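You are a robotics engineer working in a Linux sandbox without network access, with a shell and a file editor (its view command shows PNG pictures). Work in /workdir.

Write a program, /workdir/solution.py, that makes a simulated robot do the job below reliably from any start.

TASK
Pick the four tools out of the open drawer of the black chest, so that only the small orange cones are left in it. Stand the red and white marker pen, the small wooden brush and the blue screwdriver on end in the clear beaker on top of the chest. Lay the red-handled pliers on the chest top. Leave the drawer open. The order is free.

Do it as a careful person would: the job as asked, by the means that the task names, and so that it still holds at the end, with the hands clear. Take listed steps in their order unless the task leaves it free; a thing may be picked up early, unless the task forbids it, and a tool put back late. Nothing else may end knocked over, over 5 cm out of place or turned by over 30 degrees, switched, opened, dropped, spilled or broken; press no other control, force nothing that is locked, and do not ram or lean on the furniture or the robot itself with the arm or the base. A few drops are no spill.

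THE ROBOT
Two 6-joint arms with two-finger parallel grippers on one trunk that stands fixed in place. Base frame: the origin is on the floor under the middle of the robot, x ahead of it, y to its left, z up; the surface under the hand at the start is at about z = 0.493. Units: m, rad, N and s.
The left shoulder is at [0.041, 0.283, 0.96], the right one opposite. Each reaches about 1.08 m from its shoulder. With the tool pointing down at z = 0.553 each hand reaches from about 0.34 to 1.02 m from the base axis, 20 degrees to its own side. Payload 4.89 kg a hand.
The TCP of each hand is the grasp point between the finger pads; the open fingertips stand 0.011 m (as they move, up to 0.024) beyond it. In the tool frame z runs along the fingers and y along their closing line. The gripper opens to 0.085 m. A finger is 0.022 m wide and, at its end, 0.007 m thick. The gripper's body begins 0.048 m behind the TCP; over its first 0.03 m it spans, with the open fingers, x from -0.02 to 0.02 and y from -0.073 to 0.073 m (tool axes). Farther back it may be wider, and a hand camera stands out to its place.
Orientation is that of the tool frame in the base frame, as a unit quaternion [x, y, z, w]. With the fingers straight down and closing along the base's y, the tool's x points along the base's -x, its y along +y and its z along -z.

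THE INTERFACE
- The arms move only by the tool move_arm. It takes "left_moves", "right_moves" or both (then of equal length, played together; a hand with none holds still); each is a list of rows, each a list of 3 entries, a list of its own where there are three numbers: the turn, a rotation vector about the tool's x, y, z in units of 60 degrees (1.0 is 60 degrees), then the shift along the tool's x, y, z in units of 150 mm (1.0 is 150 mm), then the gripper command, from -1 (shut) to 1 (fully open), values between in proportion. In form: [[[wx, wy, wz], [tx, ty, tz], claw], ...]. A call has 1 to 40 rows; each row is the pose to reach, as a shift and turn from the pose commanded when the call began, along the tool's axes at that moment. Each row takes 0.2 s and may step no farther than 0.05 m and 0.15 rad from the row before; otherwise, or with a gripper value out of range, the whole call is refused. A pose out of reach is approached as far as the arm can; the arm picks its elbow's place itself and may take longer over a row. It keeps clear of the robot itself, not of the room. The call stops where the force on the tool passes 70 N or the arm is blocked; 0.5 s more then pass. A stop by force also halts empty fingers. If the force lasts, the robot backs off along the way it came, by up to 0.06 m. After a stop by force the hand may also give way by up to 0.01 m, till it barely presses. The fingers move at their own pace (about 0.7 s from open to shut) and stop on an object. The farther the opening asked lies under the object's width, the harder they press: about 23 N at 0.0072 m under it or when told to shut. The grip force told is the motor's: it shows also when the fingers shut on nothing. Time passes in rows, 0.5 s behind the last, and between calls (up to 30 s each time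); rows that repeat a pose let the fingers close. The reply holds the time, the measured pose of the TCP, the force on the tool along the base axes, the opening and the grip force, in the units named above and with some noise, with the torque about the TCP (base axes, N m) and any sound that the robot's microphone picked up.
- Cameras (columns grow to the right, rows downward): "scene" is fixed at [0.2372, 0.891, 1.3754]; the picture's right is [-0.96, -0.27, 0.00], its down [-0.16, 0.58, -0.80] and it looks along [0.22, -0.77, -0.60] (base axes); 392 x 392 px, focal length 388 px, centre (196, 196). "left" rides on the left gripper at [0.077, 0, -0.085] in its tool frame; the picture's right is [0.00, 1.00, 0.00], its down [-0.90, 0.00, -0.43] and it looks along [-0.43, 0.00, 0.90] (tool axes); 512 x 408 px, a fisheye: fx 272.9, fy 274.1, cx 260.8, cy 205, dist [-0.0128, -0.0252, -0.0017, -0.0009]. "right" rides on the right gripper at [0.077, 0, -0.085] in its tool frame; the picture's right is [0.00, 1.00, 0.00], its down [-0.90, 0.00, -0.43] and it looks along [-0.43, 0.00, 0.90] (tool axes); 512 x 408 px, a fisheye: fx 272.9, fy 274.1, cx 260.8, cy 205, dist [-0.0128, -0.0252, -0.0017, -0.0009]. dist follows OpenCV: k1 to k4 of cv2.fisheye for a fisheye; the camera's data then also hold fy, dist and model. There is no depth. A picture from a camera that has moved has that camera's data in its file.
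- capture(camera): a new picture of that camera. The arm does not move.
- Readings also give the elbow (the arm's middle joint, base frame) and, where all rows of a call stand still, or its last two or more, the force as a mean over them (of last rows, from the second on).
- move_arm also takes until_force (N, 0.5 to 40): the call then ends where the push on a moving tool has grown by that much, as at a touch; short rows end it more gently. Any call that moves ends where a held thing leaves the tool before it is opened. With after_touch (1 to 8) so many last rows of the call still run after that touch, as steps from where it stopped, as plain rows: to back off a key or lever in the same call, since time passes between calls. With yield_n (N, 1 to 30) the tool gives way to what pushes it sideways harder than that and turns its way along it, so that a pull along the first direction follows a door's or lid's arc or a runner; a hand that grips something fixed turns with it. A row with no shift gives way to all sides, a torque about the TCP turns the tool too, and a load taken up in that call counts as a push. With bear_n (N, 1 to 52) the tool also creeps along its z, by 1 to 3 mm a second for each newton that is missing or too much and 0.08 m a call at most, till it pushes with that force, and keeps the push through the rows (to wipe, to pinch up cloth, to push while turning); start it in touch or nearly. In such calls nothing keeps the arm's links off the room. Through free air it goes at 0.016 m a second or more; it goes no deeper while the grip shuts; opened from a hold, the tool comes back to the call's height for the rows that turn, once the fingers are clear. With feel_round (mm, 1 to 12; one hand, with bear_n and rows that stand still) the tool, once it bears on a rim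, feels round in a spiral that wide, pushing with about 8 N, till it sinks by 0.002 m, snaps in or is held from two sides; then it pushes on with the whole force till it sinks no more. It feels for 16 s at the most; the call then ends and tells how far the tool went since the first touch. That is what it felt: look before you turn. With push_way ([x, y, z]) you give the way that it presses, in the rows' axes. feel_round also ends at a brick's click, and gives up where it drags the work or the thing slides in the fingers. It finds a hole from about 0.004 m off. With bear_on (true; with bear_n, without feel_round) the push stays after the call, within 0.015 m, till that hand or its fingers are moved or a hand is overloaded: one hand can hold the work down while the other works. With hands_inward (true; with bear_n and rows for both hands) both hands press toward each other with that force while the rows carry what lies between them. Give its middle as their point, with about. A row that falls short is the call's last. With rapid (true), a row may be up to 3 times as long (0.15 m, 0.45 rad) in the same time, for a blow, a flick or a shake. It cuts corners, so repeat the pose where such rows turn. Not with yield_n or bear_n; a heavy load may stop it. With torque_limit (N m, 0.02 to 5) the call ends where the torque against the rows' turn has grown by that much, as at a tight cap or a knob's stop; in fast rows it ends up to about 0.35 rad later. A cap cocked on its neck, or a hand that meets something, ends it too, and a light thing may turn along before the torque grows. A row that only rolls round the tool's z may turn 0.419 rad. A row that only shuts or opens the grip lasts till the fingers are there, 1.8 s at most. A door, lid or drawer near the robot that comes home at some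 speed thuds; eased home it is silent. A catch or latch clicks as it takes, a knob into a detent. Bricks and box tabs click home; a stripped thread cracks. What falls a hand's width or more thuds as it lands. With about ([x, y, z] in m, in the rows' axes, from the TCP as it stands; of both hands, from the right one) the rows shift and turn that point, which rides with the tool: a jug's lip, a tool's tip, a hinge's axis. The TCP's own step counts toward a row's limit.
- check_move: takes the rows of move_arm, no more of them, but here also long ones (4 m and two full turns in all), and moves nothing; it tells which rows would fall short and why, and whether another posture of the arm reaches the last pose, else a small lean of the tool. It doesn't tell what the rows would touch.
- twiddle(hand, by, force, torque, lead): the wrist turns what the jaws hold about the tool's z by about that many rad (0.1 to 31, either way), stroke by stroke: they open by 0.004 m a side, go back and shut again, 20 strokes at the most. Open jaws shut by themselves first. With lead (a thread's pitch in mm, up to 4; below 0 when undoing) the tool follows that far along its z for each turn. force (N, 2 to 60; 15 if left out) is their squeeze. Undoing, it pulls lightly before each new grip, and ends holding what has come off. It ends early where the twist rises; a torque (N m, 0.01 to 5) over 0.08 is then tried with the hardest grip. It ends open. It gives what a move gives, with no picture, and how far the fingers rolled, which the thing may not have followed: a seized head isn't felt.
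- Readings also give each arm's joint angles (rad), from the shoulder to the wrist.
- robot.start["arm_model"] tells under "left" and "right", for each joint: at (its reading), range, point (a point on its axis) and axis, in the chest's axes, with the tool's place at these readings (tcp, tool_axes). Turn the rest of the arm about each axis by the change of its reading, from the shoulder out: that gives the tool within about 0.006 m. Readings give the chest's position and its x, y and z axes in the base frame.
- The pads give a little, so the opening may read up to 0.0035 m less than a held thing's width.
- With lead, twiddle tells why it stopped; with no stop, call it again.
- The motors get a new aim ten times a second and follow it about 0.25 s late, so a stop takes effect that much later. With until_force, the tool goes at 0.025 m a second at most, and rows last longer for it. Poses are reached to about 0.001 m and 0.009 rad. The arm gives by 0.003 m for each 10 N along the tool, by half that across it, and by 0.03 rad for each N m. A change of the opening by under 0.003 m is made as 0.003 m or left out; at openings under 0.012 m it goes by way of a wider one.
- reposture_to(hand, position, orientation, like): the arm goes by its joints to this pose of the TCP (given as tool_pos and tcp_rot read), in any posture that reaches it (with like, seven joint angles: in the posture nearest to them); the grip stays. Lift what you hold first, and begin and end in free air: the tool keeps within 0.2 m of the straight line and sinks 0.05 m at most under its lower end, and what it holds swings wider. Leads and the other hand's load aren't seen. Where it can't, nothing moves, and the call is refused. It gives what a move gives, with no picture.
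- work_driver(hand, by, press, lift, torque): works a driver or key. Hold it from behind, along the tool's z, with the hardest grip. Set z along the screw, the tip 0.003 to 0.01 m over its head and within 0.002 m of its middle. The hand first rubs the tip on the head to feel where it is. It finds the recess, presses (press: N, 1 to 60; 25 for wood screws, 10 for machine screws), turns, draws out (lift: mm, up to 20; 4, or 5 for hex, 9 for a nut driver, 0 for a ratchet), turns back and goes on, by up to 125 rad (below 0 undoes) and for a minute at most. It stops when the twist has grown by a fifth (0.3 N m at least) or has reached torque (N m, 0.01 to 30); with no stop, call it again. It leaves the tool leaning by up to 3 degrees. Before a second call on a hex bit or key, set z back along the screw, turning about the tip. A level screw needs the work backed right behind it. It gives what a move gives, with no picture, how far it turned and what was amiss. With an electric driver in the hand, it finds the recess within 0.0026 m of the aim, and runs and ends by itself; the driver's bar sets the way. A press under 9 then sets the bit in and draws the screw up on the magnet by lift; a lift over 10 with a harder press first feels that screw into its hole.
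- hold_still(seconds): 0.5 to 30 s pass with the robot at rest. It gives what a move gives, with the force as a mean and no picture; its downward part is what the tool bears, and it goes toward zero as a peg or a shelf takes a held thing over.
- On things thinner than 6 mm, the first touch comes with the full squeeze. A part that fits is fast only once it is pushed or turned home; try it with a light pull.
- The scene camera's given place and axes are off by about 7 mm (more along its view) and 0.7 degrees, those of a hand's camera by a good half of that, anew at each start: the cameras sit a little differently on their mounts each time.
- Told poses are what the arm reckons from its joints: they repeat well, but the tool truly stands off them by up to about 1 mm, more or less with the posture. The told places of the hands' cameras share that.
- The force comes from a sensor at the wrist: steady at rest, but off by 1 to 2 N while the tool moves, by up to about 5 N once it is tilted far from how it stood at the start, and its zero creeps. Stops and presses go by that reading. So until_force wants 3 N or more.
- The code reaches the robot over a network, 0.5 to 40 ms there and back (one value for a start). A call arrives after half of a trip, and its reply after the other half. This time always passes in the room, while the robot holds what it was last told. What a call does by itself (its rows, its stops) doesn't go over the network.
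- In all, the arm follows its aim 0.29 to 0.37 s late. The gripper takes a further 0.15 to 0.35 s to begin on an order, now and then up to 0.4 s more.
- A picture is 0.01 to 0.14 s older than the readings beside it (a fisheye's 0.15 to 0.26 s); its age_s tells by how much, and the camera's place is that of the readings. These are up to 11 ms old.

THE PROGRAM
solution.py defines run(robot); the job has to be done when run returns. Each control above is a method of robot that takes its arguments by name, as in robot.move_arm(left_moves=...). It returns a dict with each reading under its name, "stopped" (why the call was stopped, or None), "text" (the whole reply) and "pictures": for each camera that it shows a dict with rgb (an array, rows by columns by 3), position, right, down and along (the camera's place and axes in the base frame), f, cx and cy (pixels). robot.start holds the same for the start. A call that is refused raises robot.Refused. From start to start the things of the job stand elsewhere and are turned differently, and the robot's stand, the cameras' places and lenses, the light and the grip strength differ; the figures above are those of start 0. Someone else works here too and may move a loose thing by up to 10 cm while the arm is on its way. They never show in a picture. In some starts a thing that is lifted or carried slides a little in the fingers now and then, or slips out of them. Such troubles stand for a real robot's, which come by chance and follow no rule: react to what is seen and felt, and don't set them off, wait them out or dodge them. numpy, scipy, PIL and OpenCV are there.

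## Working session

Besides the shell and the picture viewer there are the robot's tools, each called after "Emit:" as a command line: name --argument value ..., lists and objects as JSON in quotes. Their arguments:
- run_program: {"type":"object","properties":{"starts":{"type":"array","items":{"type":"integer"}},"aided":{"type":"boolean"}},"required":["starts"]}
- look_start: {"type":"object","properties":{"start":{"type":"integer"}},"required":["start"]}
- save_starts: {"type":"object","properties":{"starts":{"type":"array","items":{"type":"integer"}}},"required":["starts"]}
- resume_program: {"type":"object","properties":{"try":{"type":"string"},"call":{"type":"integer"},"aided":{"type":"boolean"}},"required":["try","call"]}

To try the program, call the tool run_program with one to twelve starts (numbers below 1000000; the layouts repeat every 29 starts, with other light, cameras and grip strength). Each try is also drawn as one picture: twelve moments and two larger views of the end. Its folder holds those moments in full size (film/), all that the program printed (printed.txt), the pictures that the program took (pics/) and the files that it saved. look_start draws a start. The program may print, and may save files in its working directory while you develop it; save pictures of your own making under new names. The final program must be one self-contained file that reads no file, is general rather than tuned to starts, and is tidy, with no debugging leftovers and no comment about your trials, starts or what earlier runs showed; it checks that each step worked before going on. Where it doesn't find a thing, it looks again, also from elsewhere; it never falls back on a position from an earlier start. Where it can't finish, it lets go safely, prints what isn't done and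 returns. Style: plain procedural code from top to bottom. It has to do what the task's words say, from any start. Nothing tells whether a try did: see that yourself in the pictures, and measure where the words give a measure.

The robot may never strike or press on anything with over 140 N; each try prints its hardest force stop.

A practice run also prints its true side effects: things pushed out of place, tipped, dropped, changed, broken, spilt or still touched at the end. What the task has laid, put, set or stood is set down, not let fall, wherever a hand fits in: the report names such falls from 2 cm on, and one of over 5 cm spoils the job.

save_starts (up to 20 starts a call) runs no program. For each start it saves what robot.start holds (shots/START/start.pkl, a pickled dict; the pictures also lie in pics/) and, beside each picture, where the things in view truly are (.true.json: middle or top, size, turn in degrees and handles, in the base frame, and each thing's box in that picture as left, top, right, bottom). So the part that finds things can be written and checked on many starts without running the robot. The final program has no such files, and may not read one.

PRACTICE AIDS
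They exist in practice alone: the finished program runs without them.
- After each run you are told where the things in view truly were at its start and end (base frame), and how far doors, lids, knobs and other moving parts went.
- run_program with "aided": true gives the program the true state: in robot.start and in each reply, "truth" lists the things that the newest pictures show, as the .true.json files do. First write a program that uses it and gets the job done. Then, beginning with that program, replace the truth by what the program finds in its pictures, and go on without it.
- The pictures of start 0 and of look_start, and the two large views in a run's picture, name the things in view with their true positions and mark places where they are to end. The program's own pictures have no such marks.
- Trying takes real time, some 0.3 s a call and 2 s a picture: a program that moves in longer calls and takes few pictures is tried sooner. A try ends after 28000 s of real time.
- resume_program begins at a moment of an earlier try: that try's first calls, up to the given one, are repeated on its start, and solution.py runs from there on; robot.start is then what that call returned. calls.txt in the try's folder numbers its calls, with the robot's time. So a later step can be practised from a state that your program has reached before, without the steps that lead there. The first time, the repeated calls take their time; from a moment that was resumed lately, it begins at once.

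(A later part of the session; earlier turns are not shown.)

```bash
cd /workdir && cat parts/5_plan.py
```

```text
# ---------------------------------------------------------------- planning

def width_at(name, spot):
    discs = outline(name)
    near = discs[np.abs(discs[:, 0] - spot) < 0.011]
    return 2 * (np.abs(near[:, 1]) + near[:, 2]).max()


def make_grip(hand, name, spot, facing, pitch, spare):
    """A pinch across a lying tool, with the fingertips just off the surface.

    The camera's side of the hand looks along facing * u. The record holds the tool's place in the hand."""
    width, pitch = width_at(name, spot), np.radians(pitch)
    along, up = np.array([np.cos(pitch), 0, np.sin(pitch)]), np.array([np.sin(pitch), 0, -np.cos(pitch)])
    corner = np.array([-FINGER_HALF_WIDTH * np.sign(pitch), 0.0, finger_reach(width)])
    line = corner + (THICKNESS[name] / 2 - FINGER_GAP) * up + np.outer(np.arange(-0.03, 0.03, 0.0005), along)
    contact = line[(np.abs(line[:, 0]) < FINGER_HALF_WIDTH) & (line[:, 2] < corner[2])].mean(0)
    grip = Record(hand=hand, name=name, spot=spot, facing=facing, pitch=pitch, width=width, along=along,
                  opening=width + spare, middle=contact - facing * spot * along, slipped=False)
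    discs = outline(name)
    middles = grip.middle + np.outer(facing * discs[:, 0], along) + np.outer(discs[:, 1], [0, 1, 0])
    grip.spheres = np.column_stack([middles, np.minimum(discs[:, 2], THICKNESS[name] / 2)])
    grip.foot = grip.middle + max(facing * strip[i] for strip in SHAPES[name] for i in (0, 3)) / 1000 * along
    return grip


def grip_pose(grip, places, yaws):
    """The TCP's poses for this grip on a tool that lies at these places."""
    frames = orient(np.asarray(yaws) + (np.pi if grip.facing < 0 else 0.0), grip.pitch)
    return places - frames @ grip.middle, frames


def hover(places, frames):
    return places + 0.03 * UP - 0.06 * frames[..., 2]


def grip_room(grip, places, yaws, enough=0.0):
    """The least clearance of the hand on its way in to this grip, for each place of the tool."""
    places, frames = grip_pose(grip, np.reshape(places, (-1, 3)), np.reshape(yaws, -1))
    room = clearance(grip.hand, places, frames, grip.opening, without=(grip.name,), touching=True)
    for share in (1.0, 0.5, 0.25, 0.75):
        left = room > enough
        if left.any():
            on_way = places[left] + share * (hover(places[left], frames[left]) - places[left])
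            room[left] = np.minimum(room[left], clearance(grip.hand, on_way, frames[left], grip.opening,
                                                          without=(grip.name,)))
    return room


def carrying_grips(thing):
    options = itertools.product((0.022, 0.012), (0, 15, -15, 30, -30, 45, -45), CARRY_SPOTS[thing.name], HANDS, (1, -1))
    grips = [make_grip(hand, thing.name, spot, facing, pitch, spare + 2 * splay(spot - 0.011, 1, thing.spread))
             for spare, pitch, spot, hand, facing in options]
    return [grip for grip in grips if grip.opening < FULL_OPENING + 0.004]


def standing_grips(name):
    """Slanted grips near one end, so that a turn of the hand by less than a right angle stands the tool up."""
    return [make_grip(hand, name, spot, -np.sign(spot), pitch, 0.022)
            for hand in HANDS for pitch in (45, 35, 25) for spot in STAND_SPOTS[name]]


def usable(grips, thing):
    """Those of the grips that have room at a lying tool: the roomy ones first, else in the order given.

    Grips like one that has failed on the tool as it lies now come last."""
    failed = [grip for grip, lying in world.failed if grip.name == thing.name and displacement(thing, lying) < 0.008]
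    rooms = [grip_room(grip, thing.place, thing.yaw)[0] for grip in grips]
    ranks = [10 * sum((grip.spot == other.spot) + (grip.pitch == other.pitch) for other in failed)
             - min(int(room / 0.004), 3) for grip, room in zip(grips, rooms)]
    return [grips[i] for i in np.argsort(ranks, kind="stable") if rooms[i] > 0.003]


def free_places(name, surface):
    """Places and yaws at which a tool can lie well clear of everything."""
    low, high = extent(surface)
    grid = np.array(list(itertools.product(np.arange(low[0] + 0.06, high[0] - 0.05, 0.02),
                                           np.arange(low[1] + 0.08, high[1] - 0.07, 0.03),
                                           np.radians(np.arange(0, 360, 15)))))
    places = from_chest(np.column_stack([grid[:, :2], np.full(len(grid), surface + THICKNESS[name] / 2)]))
    yaws = grid[:, 2] + world.chest[2]
    points = disc_places(outline(name)[::2], places, yaws)
    local = to_chest(points)
    free = ((local[..., :2] > low + 0.04) & (local[..., :2] < high - 0.04)).all((1, 2))
    free[free] = (post_gaps(points[free], posts(without=(name,))).min((1, 2)) > 0.04) \
        & (box_gaps(local[free], furniture()[2:]).min((1, 2)) > (0.04 if surface == FLOOR else 0.018))
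    if surface == TOP:
        free &= np.linalg.norm(places[:, :2] - world.beaker[:2], axis=1) > 0.22
    return places[free], yaws[free]


def plan_lay(grip, thing, surface, next_grips=(None,)):
    """The nearest free place to lay a tool with this grip, such that one of the next grips has room there."""
    places, yaws = free_places(thing.name, surface)
    order = np.argsort(np.linalg.norm(places - thing.place, axis=1) + 0.03 * angle_between(yaws, thing.yaw))
    places, yaws = places[order], yaws[order]
    for following in next_grips:
        fit = posture(grip.hand, *grip_pose(grip, places, yaws))[0]
        if following:
            fit &= posture(following.hand, *grip_pose(following, places, yaws))[0]
        for chunk in np.array_split(np.flatnonzero(fit), 1 + fit.sum() // 100):
            if following and len(chunk):
                chunk = chunk[np.minimum.reduce([grip_room(following, places[chunk] + shift, yaws[chunk], 0.015)
                                                 for shift in 0.012 * heading(np.arange(3) * 2.1)]) > 0.015]
            if len(chunk):
                chunk = chunk[grip_room(grip, places[chunk], yaws[chunk], 0.015) > 0.015]
            if len(chunk):
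                return grip_pose(grip, places[chunk[0]], yaws[chunk[0]])
    return None


def disc_places(discs, places, yaws):
    """The middles of a tool's discs, for any array of its places and yaws."""
    return (places[..., None, :] + discs[:, :1] * heading(yaws)[..., None, :]
            + discs[:, 1:2] * heading(yaws + np.pi / 2)[..., None, :])


def pushes(thing):
    """How a tool slides and swings under pushes at its sides and ends, in steps of 5 mm.

    Returns the tool's places and yaws, the places of the contact, the push's directions, which steps do no harm,
    and which pushes would first swing the pliers open."""
    name, discs = thing.name, outline(thing.name).copy()
    discs[:, 1] += splay(discs[:, 0], discs[:, 1], thing.spread)
    rows = [(*disc, way, way) for disc in discs for way in (np.pi / 2, -np.pi / 2) if abs(disc[0]) > 0.01]
    rows += [(*disc, way, way + skew) for disc, way in ((discs[0], 0.0), (discs[-1], np.pi))
             for skew in (-0.3, 0.0, 0.3) if disc[1] == 0]
    u, v, radius, inward, force = np.array(rows).T[..., None]
    opening = (v * np.sin(inward) > 0.001)[:, 0] & (thing.spread < 0.18)
    u, v = u - radius * np.cos(inward), v - radius * np.sin(inward)
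    spin = (u * np.sin(force) - v * np.cos(force)) / 0.05 ** 2
    step = 0.005 / np.hypot(np.cos(force) - spin * v, np.sin(force) + spin * u)
    yaws = thing.yaw + spin * step * np.arange(15)
    shifts = step[..., None] * heading(yaws + force)
    places = thing.place + np.cumsum(shifts, 1) - shifts
    front, back = drawer_span()
    depth = to_chest(disc_places(discs, places, yaws))[..., 0]
    by_wall = np.maximum((front + discs[:, 2] - depth).max(2), 0) - np.maximum((depth + discs[:, 2] - back).max(2), 0)
    by_wall -= by_wall[:, :1]
    places += by_wall[..., None] * heading(world.chest[2])
    harmless = (np.abs(yaws - thing.yaw) < 1.0) & (by_wall * np.cos(yaws + force - world.chest[2]) > -0.001)
    points = disc_places(discs, places, yaws)
    harmless &= np.abs(to_chest(points)[..., 1]).max(2) < DRAWER_SIDE
    for others, margin in ((posts(without=TOOLS), 0.025), (posts(without=(name,)), 0.005)):
        gaps = (post_gaps(points, others).min(3) - discs[:, 2]).min(2)
        harmless &= gaps > np.minimum(margin, gaps[:, :1] - 0.002)
    contacts = places + u[..., None] * heading(yaws) + v[..., None] * heading(yaws + np.pi / 2)
    return places, yaws, contacts, heading(yaws + inward), np.logical_and.accumulate(harmless, 1), opening


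def pushing_holds(hand, height, top):
    """Ways to hold the shut hand with its lowest edge at a height over the surface.

    For each: the frame, the TCP's offset from a point on the surface, and the pads under top as seen from there."""
    spheres, count = hand_spheres(0.0)
    frames = np.array([orient(world.chest[2] + way * np.pi / 6, tilt) @ turn(UP, twist * np.pi / 2)
                       for tilt in (0.2, 0.4, 0.55, 0.68) for way in range(12) for twist in range(4)])
    balls, radii = spheres[:count, :3] @ frames.transpose(0, 2, 1), spheres[:count, 3]
    heights = height - (balls[..., 2] - radii).min(1)
    low = balls[..., 2] + heights[:, None] < top
    middles = (balls * low[..., None]).sum(1) / low.sum(1)[:, None] * [1, 1, 0]
    return Record(hand=hand, frames=frames, offsets=np.outer(heights, UP) - middles,
                  balls=(balls - middles[:, None]) * low[..., None], radii=radii * low)


def fit_push(both_holds, thing, contacts, ways=None):
    """The roomiest way to lead the shut fingers along the contacts, beside the tool or (without ways) on it."""
    fits = []
    for holds in both_holds:
        paths = contacts * [1, 1, 0] + thing.surface * UP + holds.offsets[:, None]
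        rise = hover(0 * UP, holds.frames)
        if ways is not None:
            reach = (np.einsum("hbk,sk->hsb", holds.balls, ways) + holds.radii[:, None]).max(2)
            paths -= (reach + 0.004 * (np.arange(len(ways)) == 0))[..., None] * ways
        checks = [(paths[:, step] + share * rise, (thing.name,), 0.0)
                  for share in (0, 1, 0.5, 0.25, 0.75) for step in (0, -1, len(contacts) // 2)]
        if ways is not None:
            checks += [(paths[:, 0] + share * rise, (), 0.004) for share in (0.0, 0.15)]
        gaps = np.full(len(paths), 0.008)
        for places, without, grace in checks:
            left = gaps > 0.002
            if left.any():
                gaps[left] = np.minimum(gaps[left], grace + clearance(holds.hand, places[left], holds.frames[left], 0.0,
                                                                      without, touching=True))
        fits += [Record(hand=holds.hand, places=paths[i], frame=holds.frames[i], gap=gaps[i], pressing=ways is None)
                 for i in np.flatnonzero(gaps > 0.002)]
    return max(fits, key=lambda fit: fit.gap - 0.01 * fit.frame[2, 2], default=None)


def plan_push(thing):
    """The push with shut fingers that best brings a tool out to where it can be gripped; or None."""
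    name, thickness = thing.name, THICKNESS[thing.name]
    lane = np.mean(drawer_span())
    places, yaws, contacts, ways, harmless, opening = pushes(thing)
    index, last = np.nonzero(harmless & np.isin(np.arange(15), (0, 4, 7, 10, 14)))
    grips = [grip for grip in carrying_grips(thing) if grip.opening > grip.width + 0.02 and abs(grip.pitch) < 0.6]
    room = np.max([clearance(grip.hand, *grip_pose(grip, places[index, last], yaws[index, last]), grip.opening,
                             (name,), touching=True) for grip in grips], 0)
    sideways = np.abs(ways[index, 0] @ heading(thing.yaw + np.pi / 2))
    worth = np.minimum(room, 0.024) + 0.012 * sideways - 0.2 * np.abs(to_chest(places[index, last])[:, 0] - lane)
    worth -= 0.025 * opening[index]
    holds = [pushing_holds(hand, 0.35 * thickness - 0.0018, max(thickness, 0.011)) for hand in HANDS]
    for option in np.argsort(0.0001 * last - worth):
        if last[option] and (name not in DRAW_SPOTS or room[option] > 0.008 and sideways[option] > 0.5):
            steps = index[option], slice(last[option] + 1)
            plan = fit_push(holds, thing, contacts[steps], ways[steps])
            if plan:
                plan.place, plan.yaw, plan.after = places[steps][-1], yaws[steps][-1], room[option]
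                return plan
    way = heading(world.chest[2]) * np.sign(lane - to_chest(thing.place)[0])
    holds = [pushing_holds(hand, thickness, thickness + 0.0045) for hand in HANDS]
    for begin, spot in itertools.product((-0.003, 0.0, 0.002, 0.004), DRAW_SPOTS.get(name, ())):
        plan = fit_push(holds, thing, lay_out(thing, (spot, 0.0)) + np.outer(np.linspace(begin, 0.035, 8), way))
        if plan:
            plan.place, plan.yaw, plan.after = thing.place + (0.012 if name=='marker' else 0.035) * way, thing.yaw, -1
            return plan
    return None


def standing_pose(grip, bearing, foot, lean):
    """The TCP's pose with the held tool's far end at foot and its top leaning by the level vector lean (rad)."""
    slant = np.arctan2(grip.along[2], grip.along[0])
    frame = turn(np.cross(UP, lean), 1.0) @ orient(bearing + np.pi, slant - np.pi / 2)
    return foot - frame @ grip.foot, frame


def plan_stand(grip):
    """How to stand a held tool in the beaker, leaning toward the rim apart from the others; or None.

    The plan's poses: over the beaker's mouth, in its mouth, and standing."""
    centre, radius, taken = world.beaker * [1, 1, 0], THICKNESS[grip.name] / 2, list(world.stood.values())
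    rim = world.beaker + BEAKER_RADIUS * heading(np.linspace(0, 2 * np.pi, 48))
    obstacles = np.vstack([rim] + [centre + heading(side) * (0.028 + 0.2 * (z - BEAKER_RIM)) + z * UP
                                   for side in taken for z in np.linspace(BEAKER_RIM, STOOD_TOP - 0.006, 5)])
    sizes = np.where(np.arange(len(obstacles)) < len(rim), 0.002, 0.008)
    hand_parts, _ = hand_spheres(grip.width + RELEASE)
    off_centre = 0.021 - 2 * radius
    lean = (BEAKER_BORE - radius - 0.005 - off_centre) / (BEAKER_RIM - BEAKER_BOTTOM)
    out = centre - world.base[grip.hand]
    plans = []
    for bearing in np.arctan2(out[1], out[0]) + np.radians([0, 15, -15, 30, -30, 45, -45, 60, -60]):
        for side in bearing + np.radians(np.arange(0, 360, 30)):
            foot = centre + off_centre * heading(side)
            poses = [standing_pose(grip, bearing, foot + (STOOD_TOP + 0.015) * UP, 0 * UP),
                     standing_pose(grip, bearing, foot + (BEAKER_RIM - 0.01) * UP, 0 * UP),
                     standing_pose(grip, bearing, foot + BEAKER_BOTTOM * UP, lean * heading(side))]
            parts = poses[-1][0] + hand_parts[:, :3] @ poses[-1][1].T
            near = (np.linalg.norm(parts[:, None] - obstacles, axis=2) - hand_parts[:, 3:] - sizes).min()
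            apart = min([angle_between(side, other) for other in taken], default=0)
            plans.append(Record(poses=poses, side=side, bearing=bearing, near=near, apart=apart))
    places, frames = [np.array([pose[i] for plan in plans for pose in plan.poses]) for i in (0, 1)]
    rooms = clearance(grip.hand, places, frames, grip.width + RELEASE, without=("beaker",)).reshape(-1, 3).min(1)
    for plan, room in zip(plans, rooms):
        off_far_side = abs(angle_between(plan.side, plan.bearing) - 1.0) * (len(taken) < 2)
        plan.worth = min(room, 0.02) + 2 * min(plan.near, 0.01) + 0.012 * min(plan.apart, 1.6) - 0.01 * off_far_side
        plan.room = room
    plans = [plan for plan, room in zip(plans, rooms) if room > 0.008]
    return max(plans, key=lambda plan: round(plan.worth, 3), default=None)


def final_grips(name):
    """The standing grips that leave the fingers most room at the beaker."""
    options = [(grip, plan.near) for grip in standing_grips(name) for plan in [plan_stand(grip)] if plan]
    enough = min(0.009, max([near for _, near in options], default=0) - 0.002)
    return [grip for grip, near in options if near > enough]
```

```bash
cd /workdir && cat parts/6_act.py parts/9_run.py
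```

```text
# ---------------------------------------------------------------- handling

def touch_down(hand, place, frame, beyond=0.005):
    """Lower the hand to a pose until it touches. Returns how far above the pose that was, or None."""
    stopped = slide(hand, place + 0.005 * UP, frame, 0.004, until_force=4) \
        or slide(hand, place - beyond * UP, frame, 0.0008, until_force=3)
    return pose_of(hand)[0][2] - place[2] if stopped else None


def back_off(hand):
    place, frame = pose_of(hand)
    if slide(hand, hover(place, frame), step=0.005, until_force=8):
        slide(hand, pose_of(hand)[0] - 0.06 * frame[:, 2], step=0.005, until_force=8)


def sight(hand, name):
    """Look at a tool from close by and note where it lies now. Returns how far that is from where it was."""
    before = world.lying[name]
    lose(name, before.place)
    note(snap(hand), before.surface, before)
    if name not in world.lying:
        raise Trouble(f"the {name} is not where it was")
    return displacement(world.lying[name], before)


def push(name, plan):
    hand, thing = plan.hand, world.lying[name]
    log('push', name, hand, plan.pressing, plan.after, plan.gap, 'to', plan.place.round(4), np.degrees(plan.yaw) % 360)
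    bring(hand, hover(plan.places[0], plan.frame), plan.frame, 0.0)
    for seen in spot(contrast_view(snap(hand), thing.surface), thing):
        if seen.name == name and displacement(seen, thing) > 0.015:
            lose(name, seen.place)
            raise Trouble(f"the {name} is not where it was")
    if plan.pressing:
        early = touch_down(hand, plan.places[0], plan.frame, 0.006)
        if early is not None and early < 0.005:
            places = np.linspace(plan.places[0], plan.places[-1], 18) + early * UP
            follow(hand, places, [plan.frame] * 18, bear_n=4, push_way=(-UP @ plan.frame).tolist())
    else:
        slide(hand, plan.places[0], plan.frame, 0.003, until_force=4)
        early = pose_of(hand)[0][2] - plan.places[0][2]
        if early < THICKNESS[name] / 2:
            follow(hand, plan.places[1:] + max(early, 0) * UP, [plan.frame] * (len(plan.places) - 1), until_force=12)
            slide(hand, pose_of(hand)[0] + 0.003 * unit(plan.places[-2] - plan.places[-1]))
    back_off(hand)
    lose(name, (thing.place + plan.place) / 2)


def has_slipped(grip):
    return grip.slipped or opening_of(grip.hand) < 0.4 * grip.width


def check_hold(grip):
    if has_slipped(grip):
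        raise Trouble(f"the {grip.name} slipped out of the fingers")


def pick(grip):
    hand, name = grip.hand, grip.name
    log('pick', name, hand, np.degrees(grip.pitch).round(), grip.spot, grip.facing, grip.opening)
    thing = world.lying[name]
    place, frame = grip_pose(grip, thing.place, thing.yaw)
    world.failed.append((grip, thing))
    bring(hand, hover(place, frame), frame, grip.opening)
    moved = sight(hand, name)
    thing = world.lying[name]
    if moved > 0.015 or grip_room(grip, thing.place, thing.yaw)[0] < 0.001:
        raise Trouble(f"the {name} lies otherwise than planned")
    place, frame = grip_pose(grip, thing.place, thing.yaw)
    slide(hand, hover(place, frame), frame)
    sink = FINGER_GAP - (finger_reach(grip.width) - finger_reach(grip.opening)) * frame[2, 2]
    early = touch_down(hand, place - sink * UP, frame)
    log('  early', early)
    lose(name, thing.place)
    if early is None or abs(early) > 0.0035:
        back_off(hand)
        raise Trouble(f"the fingers did not meet the surface beside the {name}")
    slide(hand, place + early * UP, frame, 0.004)
    set_opening(hand, 0.0)
    if not 0.5 * grip.width < opening_of(hand) < grip.width + 0.008:
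        set_opening(hand, grip.opening)
        back_off(hand)
        raise Trouble(f"the fingers missed the {name}")
    world.held[hand] = grip
    world.failed.pop()
    stopped = slide(hand, place + 0.012 * UP, frame, 0.004) or slide(hand, hover(place, frame), frame)
    check_hold(grip)
    if stopped:
        raise Trouble(f"the {name} could not be lifted")


def as_laid(grip, surface):
    """The held tool's record, as if it were let go here."""
    place, frame = pose_of(grip.hand)
    along = grip.facing * frame @ grip.along
    return Record(name=grip.name, place=place + frame @ grip.middle, yaw=np.arctan2(along[1], along[0]), spread=0.0,
                  surface=surface, score=0, seen=0, steepness=0)


def lay(grip, place, frame, surface):
    """Set the held tool down and see that it lies there."""
    hand, name = grip.hand, grip.name
    travel(hand, hover(place, frame), frame)
    early = touch_down(hand, place, frame)
    log('  lay', early)
    check_hold(grip)
    if early is not None and early > 0.006:
        slide(hand, place, frame, 0.002, until_force=8)
    world.lying[name] = as_laid(grip, surface)
    set_opening(hand, grip.opening)
    del world.held[hand]
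    back_off(hand)
    sight(hand, name)


def aim_at_beaker(grip):
    """Look at the beaker past the held tool, wherever it stands by now, and plan the way in."""
    plan = plan_stand(grip)
    bearings = (plan.bearing if plan else 0.0) + np.array([0.0, -0.4, 0.4])
    picture = look(grip.hand, world.beaker - 0.02 * UP, bearings + np.pi, (-42, -30, -18), (0.31, 0.35))
    if picture is None or not sight_beaker(picture, 0.12):
        find_beaker(grip.hand)
    plan = plan_stand(grip)
    if plan is None:
        raise Trouble(f"the {grip.name} cannot be brought to the beaker")
    return plan


def lower_into_beaker(grip, plan):
    """Whether the held tool went in through the rim and down to the bottom; if not, it is drawn up again."""
    hand, aim = grip.hand, world.beaker
    over, inside, standing = plan.poses
    log('  plan', np.degrees([plan.bearing, plan.side, plan.side - plan.bearing]).round(), round(plan.near, 4))
    travel(hand, *over)
    if not slide(hand, *inside, 0.004, until_force=3) and sight_beaker(snap(hand), 0.02, 0.17) \
            and np.linalg.norm(world.beaker - aim) < 0.008:
        early = touch_down(hand, standing[0] + world.beaker - aim, standing[1], 0.012)
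        log('  stand', early)
        if early is not None and early < 0.02 and not has_slipped(grip):
            return True
        slide(hand, *inside, 0.005)
    slide(hand, *over, 0.005)
    check_hold(grip)
    return False


def stand(grip):
    hand, name = grip.hand, grip.name
    for _ in range(3):
        plan = aim_at_beaker(grip)
        if lower_into_beaker(grip, plan):
            break
    else:
        raise Trouble(f"the {name} does not go into the beaker")
    set_opening(hand, grip.width + RELEASE)
    del world.held[hand]
    world.stood[name] = plan.side
    place, frame = pose_of(hand)
    slide(hand, place - 0.05 * frame[:, 2], step=0.005)
    slide(hand, place - 0.10 * frame[:, 2])
    picture = snap(hand)
    if not (sight_beaker(picture, 0.03, 0.17) and seen_standing(picture, name, 0.2) or find_standing(name)):
        del world.stood[name]
        lose(name, world.beaker)
        raise Trouble(f"the {name} is not seen in the beaker")


def advance(name):
    """Take the next step with a tool: deliver it if it can be gripped for that, else bring it to lie better."""
    if name not in world.lying:
        return search(name)
    thing = world.lying[name]
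    finals = [] if name == "pliers" else final_grips(name)
    for grip in usable(finals, thing):
        pick(grip)
        stand(grip)
        world.done.add(name)
        return
    grips = usable(carrying_grips(thing), thing)
    upright = [grip for grip in carrying_grips(thing) if grip.pitch == 0][:1]
    for surface, next_grips in ((TOP, [None]) if name == "pliers" else (FLOOR, finals), (FLOOR, upright)):
        for grip in grips[:6]:
            goal = plan_lay(grip, thing, surface, next_grips)
            if goal:
                pick(grip)
                lay(grip, *goal, surface)
                if surface == TOP:
                    world.done.add(name)
                return
    plan = plan_push(thing) if thing.surface == FLOOR else None
    if plan is None:
        world.tries[name] += 6
        lose(name, thing.place)
        raise Trouble(f"there is no way to get at the {name}")
    push(name, plan)


def empty_hands():
    """After trouble: note what has slipped, and lay what is still held back in the drawer."""
    for hand, grip in list(world.held.items()):
        thing = as_laid(grip, FLOOR)
        if has_slipped(grip):
            del world.held[hand]
            lose(grip.name, thing.place)
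        else:
            goal = plan_lay(grip, thing, FLOOR)
            if goal is None:
                raise Trouble(f"there is no place to lay the {grip.name}")
            lay(grip, *goal, FLOOR)


# ---------------------------------------------------------------- the job

def first_pictures():
    return [as_picture(hand, world.robot.start["pictures"][hand], FULL_OPENING) for hand in HANDS]


def get_bearings():
    """Find the chest, the beaker and what lies in the drawer, and calibrate both hand cameras."""
    world.chest, _ = find_chest(first_pictures())
    find_beaker("right")
    overviews = [calibrate(hand, target) for hand, target in zip(HANDS, drawer_overviews())]
    world.chest, _ = find_chest(first_pictures(), world.chest)
    log(world.chest)
    world.lying = {}
    for picture in overviews:
        note(picture)
    world.calibrated = True


def work():
    """Work on one tool at a time; one that resists is left for later."""
    while open_names := [name for name in TOOLS if name not in world.done and world.tries[name] < 40]:
        name = min(open_names, key=lambda name: world.tries[name] // 14)
        world.tries[name] += 1
        try:
            empty_hands()
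            advance(name)
        except (Trouble, world.robot.Refused) as trouble:
            print(trouble)
            log('TROUBLE', trouble)


def let_go():
    """The last resort: set what is still held down on whatever lies under it."""
    for hand, grip in list(world.held.items()):
        slide(hand, pose_of(hand)[0] * [1, 1, 0] + FLOOR * UP, step=0.004, until_force=4)
        set_opening(hand, grip.opening)
        del world.held[hand]
        back_off(hand)


def run(robot):
    world.robot, world.reading, world.active, world.calibrated = robot, robot.start, None, False
    world.base = {h: np.add(robot.start["arm_model"][h]["point"][0], robot.start["chest position"]) for h in HANDS}
    world.mount = {hand: np.zeros(6) for hand in HANDS}
    world.asked = {hand: FULL_OPENING for hand in HANDS}
    world.cones, world.beaker, world.failed, world.done = [], None, [], set()
    world.lying, world.last_seen, world.held, world.stood = {}, {}, {}, {}
    world.tries = dict.fromkeys(TOOLS, 0)
    for steps in ((get_bearings, work), (empty_hands,), (let_go, park_both)):
        try:
            for step in steps:
                step()
        except (Trouble, robot.Refused) as trouble:
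            print(trouble)
            log('TROUBLE AT TOP', trouble)
    for name in TOOLS:
        if name not in world.done:
            print(f"not done: the {name}")
```

```bash
cd /workdir && cat parts/3_see.py parts/3b_things.py
```

```text
# ---------------------------------------------------------------- seeing

def as_picture(hand, data, opening):
    """A hand's picture with its camera, and a mask of the pixels that the hand and its load leave clear."""
    picture = Record(hand=hand, rgb=data["rgb"], dist=data["dist"], told_position=np.array(data["position"]),
                     told_axes=np.stack([data["right"], data["down"], data["along"]], 1),
                     focal=np.array([data["f"], data["fy"]]), centre=np.array([data["cx"], data["cy"]]))
    remount(picture, world.mount[hand])
    spheres, _ = hand_spheres(round(opening, 3))
    fingers = uncovered(picture, spheres[spheres[:, 2] > -0.07], 4 if world.mount[hand].any() else 12)
    load = uncovered(picture, world.held[hand].spheres if hand in world.held else np.zeros((0, 4)), 6)
    picture.clear = np.pad((np.minimum.accumulate(fingers) & load)[3:-3, 3:-3], 3)
    return picture


def uncovered(picture, spheres, margin):
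    """Which pixels lie more than a margin away from these spheres of the tool frame."""
    points = picture.told_position + (spheres[:, :3] - CAMERA_PLACE) @ CAMERA_AXES @ picture.told_axes.T
    radii = margin + 1.1 * picture.focal[0] * spheres[:, 3] / np.linalg.norm(points - picture.position, axis=1)
    mask = np.ones(picture.rgb.shape[:2], np.uint8)
    for (column, row), radius in zip(project(picture, points), radii):
        cv2.circle(mask, (int(column), int(row)), int(radius), 0, -1)
    return mask


def remount(picture, mount):
    """Apply the camera's mounting error (a shift and a turn in its own axes) to its told pose."""
    picture.position = picture.told_position + picture.told_axes @ mount[:3]
    picture.axes = picture.told_axes @ turn(mount[3:], 1.0)
    return picture


def snap(hand):
    """A picture from a hand at rest; pictures lag behind the readings."""
    world.reading = world.robot.hold_still(seconds=0.5)
    reply = world.robot.capture(camera=hand)
    log('    snap', hand, round(opening_of(hand), 4), truth_note(hand, reply))
    return as_picture(hand, reply["pictures"][hand], opening_of(hand))


def in_view(picture, pixels):
    cells = np.clip(pixels, 0, np.array(picture.clear.shape[::-1]) - 1).astype(int)
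    return picture.clear[cells[..., 1], cells[..., 0]] > 0


def sample(image, pixels):
    return map_coordinates(image, [pixels[..., 1], pixels[..., 0]], order=1, mode="nearest")


def chest_contrast(chest, pictures, gap):
    """How well the borders of the white drawer lie on edges in the pictures: front, back and sides."""
    along, across = np.linspace(-0.58, 0.58, 40), np.linspace(chest[3] + 0.02, CHEST_FRONT - 0.06, 12)
    total = np.zeros(3)
    for picture in pictures:
        before_panel = picture.position[0] < chest[0] + chest[3]
        edges = [(0, [(chest[3], y, PANEL_TOP if before_panel else WALL_TOP) for y in along], (gap, 0, 0)),
                 (1, [(CHEST_FRONT + GLARE, y, OPENING_TOP) for y in along], (-gap, 0, 0))]
        edges += [(2, [(x, side * (DRAWER_SIDE + DRAWER_WALL), WALL_TOP) for x in across], (0, -side * gap, 0))
                  for side in (-1, 1)]
        for kind, points, inward in edges:
            pixels = project(picture, from_chest([np.add(points, inward), np.subtract(points, inward)], chest))
            inside, outside = sample(picture.whiteness, pixels)
            seen = in_view(picture, pixels).all(0)
            total[kind] += (np.tanh(inside - outside) * seen).mean()
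    return total


def find_chest(pictures, guess=None):
    """The chest's x, y and yaw, and where the drawer's front panel is along the chest's x."""
    for picture in pictures:
        picture.whiteness = np.log(cv2.GaussianBlur(picture.rgb.astype(np.float32), (0, 0), 0.8).min(2) + 12)
    if guess is None:
        pulled_out = CHEST_FRONT - 0.322
        grid = [(x, y, 0.0, pulled_out) for x in np.arange(0.7, 1.3, 0.01) for y in (0.0, 0.3)]
        guess = max(grid, key=lambda chest: chest_contrast(chest, pictures, 0.012)[:2].prod()
                    * (chest_contrast(chest, pictures, 0.012)[0] > 0))
        grid = [(guess[0], y, 0.0, pulled_out) for y in np.arange(-0.3, 0.7, 0.006)]
        guess = max(grid, key=lambda chest: chest_contrast(chest, pictures, 0.012).sum())
    for gap in (0.010, 0.004):
        simplex = np.vstack([guess, guess + np.eye(4) * gap])
        guess = minimize(lambda chest: -chest_contrast(chest, pictures, gap).sum(), guess, method="Nelder-Mead",
                         options=dict(initial_simplex=simplex, xatol=2e-4, fatol=1e-3)).x
    return guess, chest_contrast(guess, pictures, 0.010)


def plan_view(picture, height, low, high):
    """The picture laid flat on a level plane at 1 mm a cell, rows along the chest's x; and which cells it sees."""
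    local = np.stack(np.meshgrid(np.arange(low[0], high[0], CELL), np.arange(low[1], high[1], CELL), height,
                                 indexing="ij"), -1)[:, :, 0]
    pixels = project(picture, from_chest(local)).astype(np.float32)
    image = cv2.remap(picture.rgb, pixels[..., 0], pixels[..., 1], cv2.INTER_LINEAR, borderMode=cv2.BORDER_REPLICATE)
    eye = to_chest(picture.position)
    rays = local[::4, ::4] - eye + 1e-9
    hidden = np.zeros(rays.shape[:2], bool)
    for corner, far_corner in furniture()[2:]:
        a, b = (corner - eye) / rays, (far_corner - eye) / rays
        enters, leaves = np.minimum(a, b).max(-1), np.maximum(a, b).min(-1)
        hidden |= (enters < leaves) & (leaves > 0) & (enters < 1 - 0.03 / (eye[2] - height))
    hidden = hidden.repeat(4, 0).repeat(4, 1)[:len(image), :image.shape[1]]
    return image, in_view(picture, pixels) & ~hidden


def contrast_view(picture, surface):
    """A plan view of a surface: three layers of its difference from the bare surface, and one of what is seen."""
    eye, height = to_chest(picture.position), surface + 0.005
    sight, border = 1.4 * (eye[2] - surface), 0.03 if surface == FLOOR else 0.0
    low, high = extent(surface)
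    low, high = np.maximum(low - border, (-9, eye[1] - sight)), np.minimum(high + border, (9, eye[1] + sight))
    image, seen = plan_view(picture, height, low, high)
    bare = cv2.medianBlur(image, 75).astype(np.float32)
    if surface == FLOOR:
        contrast = np.clip((image - bare) / (bare + 4), -1, 0.4)
    else:
        covered = np.clip(2.5 * np.linalg.norm((image - bare) / (bare + 30), axis=2, keepdims=True) - 0.6, 0, 1)
        light = WHITE_LEVEL + 0.7 * (bare - bare.min(2, keepdims=True))
        contrast = covered * (np.minimum(image / light, 1.15) - DARK_TOP)
        seen = seen.astype(np.uint8)
        for z in np.arange(TOP, min(STOOD_TOP, eye[2] - 0.03), 0.005):
            scale = (eye[2] - height) / (eye[2] - z)
            row, column = (eye[:2] + scale * (to_chest(world.beaker) - eye)[:2] - low) / CELL
            cv2.circle(seen, (int(column), int(row)), int(scale * (0.037 if z < BEAKER_RIM else 0.05) / CELL), 0, -1)
    layers = np.dstack([contrast @ COLOUR_AXES, np.ones_like(seen)]) * seen[..., None]
    return Record(layers=layers.astype(np.float32), low=low, eye=eye, height=height, surface=surface)


@functools.lru_cache(maxsize=None)
def pattern_of(name, surface, yaw, spread, step):
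    """A thing's contrast and its shadow's on a grid of step mm, and the weight of each cell.

    The marker's red rear band counts most, since it tells which way the marker lies."""
    half = (24 if name == "cone" else 96) // step
    x, y = np.mgrid[-half:half + 1, -half:half + 1] * step
    u, v = x * np.cos(yaw) + y * np.sin(yaw), y * np.cos(yaw) - x * np.sin(yaw)
    distances = []
    for u0, v0, w0, u1, v1, w1, _ in SHAPES[name]:
        share = np.clip((u - u0) / (u1 - u0), 0, 1)
        middle = v0 + share * (v1 - v0) + splay(u * CELL, v0, spread) / CELL
        aside = np.abs(v - middle) - (w0 + share * (w1 - w0)) / 2
        distances.append(np.maximum(aside, np.maximum(u0 - u, u - u1)))
    outside = np.maximum(np.min(distances, 0), 0)
    bare = 1.0 if surface == FLOOR else DARK_TOP
    contrast = np.dstack([-9 * bare * THICKNESS[name] * np.exp(-outside / 6) * (outside < 6)] * 3)
    for strip, distance in zip(SHAPES[name], distances):
        contrast += np.clip(0.5 - distance / 2, 0, 1)[..., None] * (np.array(strip[6]) - bare - contrast)
    weight = (outside < 6) * (np.interp(u, (-58, -54), (2.5, 0.28)) if name == "marker" else 1)
    return (contrast @ COLOUR_AXES).astype(np.float32), weight.astype(np.float32), u, v


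def rough_matches(name, view, count):
    """The best few (row, column, yaw, spread) at which a thing's pattern fits a contrast view."""
    step = 3
    layers = cv2.GaussianBlur(view.layers, (0, 0), 1.0)[::step, ::step]
    rows, columns = layers.shape[:2]
    half = len(pattern_of(name, view.surface, 0.0, 0.0, step)[0]) // 2
    size = [fft.next_fast_len(n + 2 * half, True) for n in (rows, columns)]
    spectra = fft.rfft2([*layers.transpose(2, 0, 1), (layers[..., :3] ** 2).sum(2)], size)
    yaws = np.radians(np.arange(0, 90, 22.5) if name == "cone" else np.arange(0, 360, 6))
    variants = list(itertools.product(yaws, (0.0, 0.1, 0.2) if name == "pliers" else (0.0,)))
    scores = []
    for variant in variants:
        pattern, weight, _, _ = pattern_of(name, view.surface, *variant, step)
        own = (pattern ** 2).sum(2) * weight
        kernels = np.float32([*pattern.transpose(2, 0, 1) * weight, 0.6 * own, weight])[:, ::-1, ::-1]
        products = spectra * fft.rfft2(kernels, size)
        sums = fft.irfft2([products[:3].sum(0), products[3:].sum(0)], size)[:, half:half + rows, half:half + columns]
        scores.append(2 * sums[0] / (sums[1] + 0.4 * own.sum()))
    best, which = np.max(scores, 0), np.argmax(scores, 0)
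    matches = []
    while len(matches) < count and best.max() > 0.35:
        row, column = np.unravel_index(best.argmax(), best.shape)
        matches.append((row * step, column * step, *variants[which[row, column]]))
        cv2.circle(best, (int(column), int(row)), 30 // step, 0, -1)
    return matches


def fine_match(name, view, guess):
    """Fit a thing's pattern closely, either way round.

    The score is 1 for a perfect likeness; the partial score leaves out what is not in view."""
    pattern, weight, u, v = pattern_of(name, view.surface, 0.0, 0.0, 1)
    u, v, pattern, weight = u[weight > 0][None], v[weight > 0][None], pattern[weight > 0], weight[weight > 0]
    own = (pattern ** 2).sum(1) * weight

    def likeness(pose):
        row, column, yaw, spread = pose / scale
        aside = v + splay(u * CELL, v, spread * (name == "pliers")) / CELL
        there = cv2.remap(view.layers, np.float32(column + u * np.sin(yaw) + aside * np.cos(yaw)),
                          np.float32(row + u * np.cos(yaw) - aside * np.sin(yaw)), cv2.INTER_LINEAR)[0]
        contrast, seen = there[:, :3], there[:, 3]
        common, energy = 2 * weight @ (contrast * pattern).sum(1), weight @ (contrast ** 2).sum(1)
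        return common / (energy + own.sum()) - 0.01 * abs(spread), common / (energy + own @ seen + 1e-3), seen.mean()

    scale = np.array([1, 1, 50, 80])
    firsts = [guess * scale]
    if name in COLOURED_MIDDLE:
        shift = 2 * COLOURED_MIDDLE[name] * heading(guess[2])
        firsts.append((guess + np.array([shift[0], shift[1], np.pi, 0.0])) * scale)
    fits = [minimize(lambda pose: -likeness(pose)[0], first, method="Nelder-Mead",
                     options=dict(initial_simplex=np.vstack([first, first + 2 * np.eye(4)]), xatol=0.05))
            for first in firsts]
    best = fits[0].x if fits[0].fun < fits[-1].fun + 0.03 else fits[-1].x
    row, column, yaw, spread = best / scale
    ray = np.array([view.low[0] + row * CELL, view.low[1] + column * CELL, view.height]) - view.eye
    place = from_chest(view.eye + ray * (view.surface + THICKNESS[name] / 2 - view.eye[2]) / ray[2])
    score, partial, seen = likeness(best)
    return Record(name=name, place=place, yaw=yaw + world.chest[2], spread=max(spread, 0.0) * (name == "pliers"),
                  surface=view.surface, score=score, partial=partial, seen=seen, steepness=-unit(ray)[2])


def refit(view, thing):
    cell = (to_chest(thing.place)[:2] - view.low) / CELL
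    return fine_match(thing.name, view, (*cell, thing.yaw - world.chest[2], thing.spread))


def displacement(thing, before):
    ends = [(-0.06, 0.0), (0.06, 0.0)]
    return np.linalg.norm(lay_out(thing, ends) - lay_out(before, ends), axis=1).max()


def overlap(one, other):
    discs, others = outline(one.name), outline(other.name)
    apart = np.linalg.norm(lay_out(one, discs)[:, None] - lay_out(other, others), axis=2)
    return (apart < discs[:, 2, None] + others[:, 2] - 0.005).sum() > 2


def spot(view, expected=None):
    """The tools and cones that lie in a contrast view. A tool that is where it is expected may be partly hidden."""
    candidates = [fine_match(name, view, guess) for name in SHAPES if name not in world.done
                  for guess in rough_matches(name, view, 8 if name == "cone" else 3)]
    candidates = [thing for thing in candidates if thing.seen > 0.8]
    if expected:
        thing = refit(view, expected)
        if thing.seen > 0.7 and displacement(thing, expected) < 0.012:
            thing.score = thing.partial + 0.05
            candidates.append(thing)
    settled = world.cones + [world.lying[name] for name in world.done if name in world.lying]
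    things = []
    for thing in sorted(candidates, key=lambda thing: 0.15 * (thing.name == "cone") - thing.score):
        others = things + (settled if thing.name != "cone" and thing.score < 0.85 else [])
        taken = any(overlap(thing, other) or thing.name == other.name != "cone" for other in others)
        if thing.score > LEAST_SCORE[thing.name] and not taken:
            things.append(thing)
    return things


def fit_mount(pictures, cones):
    """The camera's mounting error, and the cones' places, that make all its pictures of the cones agree."""
    sightings = []
    for picture in pictures:
        view = contrast_view(picture, FLOOR)
        for index, cone in enumerate(cones):
            seen = refit(view, cone)
            if seen.steepness > 0.85 and seen.score > 0.7 and seen.seen > 0.99:
                sightings.append((picture, index, project(picture, seen.place)))
    if len(sightings) < 10:
        return None
    first = np.concatenate([world.mount[pictures[0].hand]] + [cone.place[:2] for cone in cones])

    def misfit(values):
        for picture in pictures:
            remount(picture, values[:6])
        errors = [project(picture, [*values[6 + 2 * i:8 + 2 * i], cones[i].place[2]]) - pixel
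                  for picture, i, pixel in sightings]
        return np.concatenate(errors + [values[:6] / np.repeat([0.006, 0.01], 3), (values - first)[6:] / 0.05])

    fit = least_squares(misfit, first, loss="soft_l1", f_scale=0.5, x_scale=0.003)
    error = np.median(np.abs(misfit(fit.x)[:2 * len(sightings)]))
    return Record(mount=fit.x[:6], places=fit.x[6:].reshape(-1, 2), error=error, count=len(sightings))


def rim_scores(picture, low, high):
    """For each place on the chest top, how much a thin ring at the height of the beaker's rim stands out."""
    border = int(BEAKER_RADIUS / CELL) + 2
    image, seen = plan_view(picture, BEAKER_RIM, low - border * CELL, high + border * CELL)
    width = max(0.0011, 1.1 * np.linalg.norm(from_chest([*(low + high) / 2, BEAKER_RIM]) - picture.position)
                / picture.focal[0]) / CELL
    image = cv2.GaussianBlur(np.log(image.astype(np.float32) + 20), (0, 0), width)
    xx, xy, yy = [cv2.Sobel(image, -1, dx, dy) * seen[..., None] * width ** 2 for dx, dy in ((0, 2), (1, 1), (2, 0))]
    rows, columns = image.shape[0] - 2 * border, image.shape[1] - 2 * border
    total = np.zeros((rows, columns), np.float32)
    angles = np.linspace(0, np.pi, 32, endpoint=False)
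    for angle in angles:
        c, s = float(np.cos(angle)), float(np.sin(angle))
        across, along = c * c * xx + 2 * c * s * xy + s * s * yy, s * s * xx - 2 * c * s * xy + c * c * yy
        ridge = np.tanh((np.abs(across) - 1.5 * np.abs(along)).mean(2) / 0.15)
        for side in (-BEAKER_RADIUS / CELL, BEAKER_RADIUS / CELL):
            shift = np.float32([[1, 0, -border - side * s], [0, 1, -border - side * c]])
            total += cv2.warpAffine(ridge, shift, (columns, rows))
    return total / (2 * len(angles))


def body_scores(picture, low, high):
    """For each place on the chest top, how much the outline of a pale upright cylinder stands out."""
    centres = from_chest(np.stack(np.meshgrid(np.arange(low[0], high[0], 2 * CELL),
                                              np.arange(low[1], high[1], 2 * CELL), 0.0, indexing="ij"), -1))
    away = centres - picture.position
    flank = np.repeat(np.arccos(-np.minimum(BEAKER_RADIUS / np.hypot(away[..., 0], away[..., 1]), 0.9)), 6, 2)
    arc = np.linspace(-1, 1, 5) + 0 * flank[..., :1]
    outward = heading(np.arctan2(away[..., 1], away[..., 0]) + np.concatenate([flank, -flank, arc + np.pi, arc], 2))
    heights = np.concatenate([np.linspace(TOP + 0.006, BEAKER_RIM - 0.018, 6)] * 2 + [[TOP] * 5, [BEAKER_RIM] * 5])
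    red = np.log(cv2.GaussianBlur(picture.rgb[..., 0].astype(np.float32), (0, 0), 0.8) + 20)
    inside, outside = [project(picture, centres + radius * outward + np.outer(heights, UP)) for radius in (0.03, 0.037)]
    seen = in_view(picture, inside) & in_view(picture, outside)
    steps = np.tanh((sample(red, inside) - sample(red, outside)) / 0.15) * seen
    return (steps.sum(2) / np.maximum(seen.sum(2), 0.7 * len(heights))).astype(np.float32)


def spot_beaker(picture, middle, reach):
    """The middle of the beaker's rim within reach of a place, its score, and the best score elsewhere."""
    middle, (low, high) = to_chest(middle)[:2], extent(TOP)
    low, high = np.maximum(middle - reach, low + 0.015), np.minimum(middle + reach, high)
    scores = 0.5 * cv2.GaussianBlur(rim_scores(picture, low, high), (0, 0), 0.7)
    scores += 0.3 * cv2.resize(body_scores(picture, low, high), scores.shape[::-1])
    row, column = np.unravel_index(scores.argmax(), scores.shape)
    best = scores[row, column]
    cv2.circle(scores, (int(column), int(row)), 20, 0, -1)
    return from_chest([low[0] + row * CELL, low[1] + column * CELL, BEAKER_RIM]), best, scores.max()




def spot_standing(picture, name):
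    """How much a line of a rod's tint stands out in the beaker, and the side toward which it leans."""
    first, last, (red, yellow) = TINTS[name]
    image = np.log(cv2.GaussianBlur(picture.rgb.astype(np.float32), (0, 0), 0.8) + 10)
    tints = image[..., :2] - image[..., 1:]
    likeness = (tints @ [red, yellow] - 1.5 * np.abs(tints @ [yellow, -red])) / (red ** 2 + yellow ** 2)
    grid = np.arange(-0.028, 0.029, 0.004)
    feet = [(x, y, BEAKER_BOTTOM) for x in grid for y in grid if np.hypot(x, y) < 0.029]
    feet, sides, ends = map(np.array, zip(*itertools.product(feet, np.radians(np.arange(0, 360, 5)), (1, -1))))
    ways = unit((BEAKER_BORE - THICKNESS[name] / 2) * heading(sides) + BEAKER_RIM * UP - feet)[:, None]
    lengths = (68 + np.outer(ends, np.linspace(first, last, 12))) / 1000
    points = world.beaker * [1, 1, 0] + feet[:, None] + ways * lengths[..., None]
    across = unit(np.cross(ways, points - picture.position)) * (THICKNESS[name] / 2 + 0.004)
    pixels = project(picture, [points, points + across, points - across])
    middle, left, right = sample(np.clip(likeness, 0, 1.3), pixels)
    scores = (np.minimum(middle - np.maximum(left, right), 0.5) * in_view(picture, pixels[0])).mean(1)
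    return scores.max(), sides[scores.argmax()]
```

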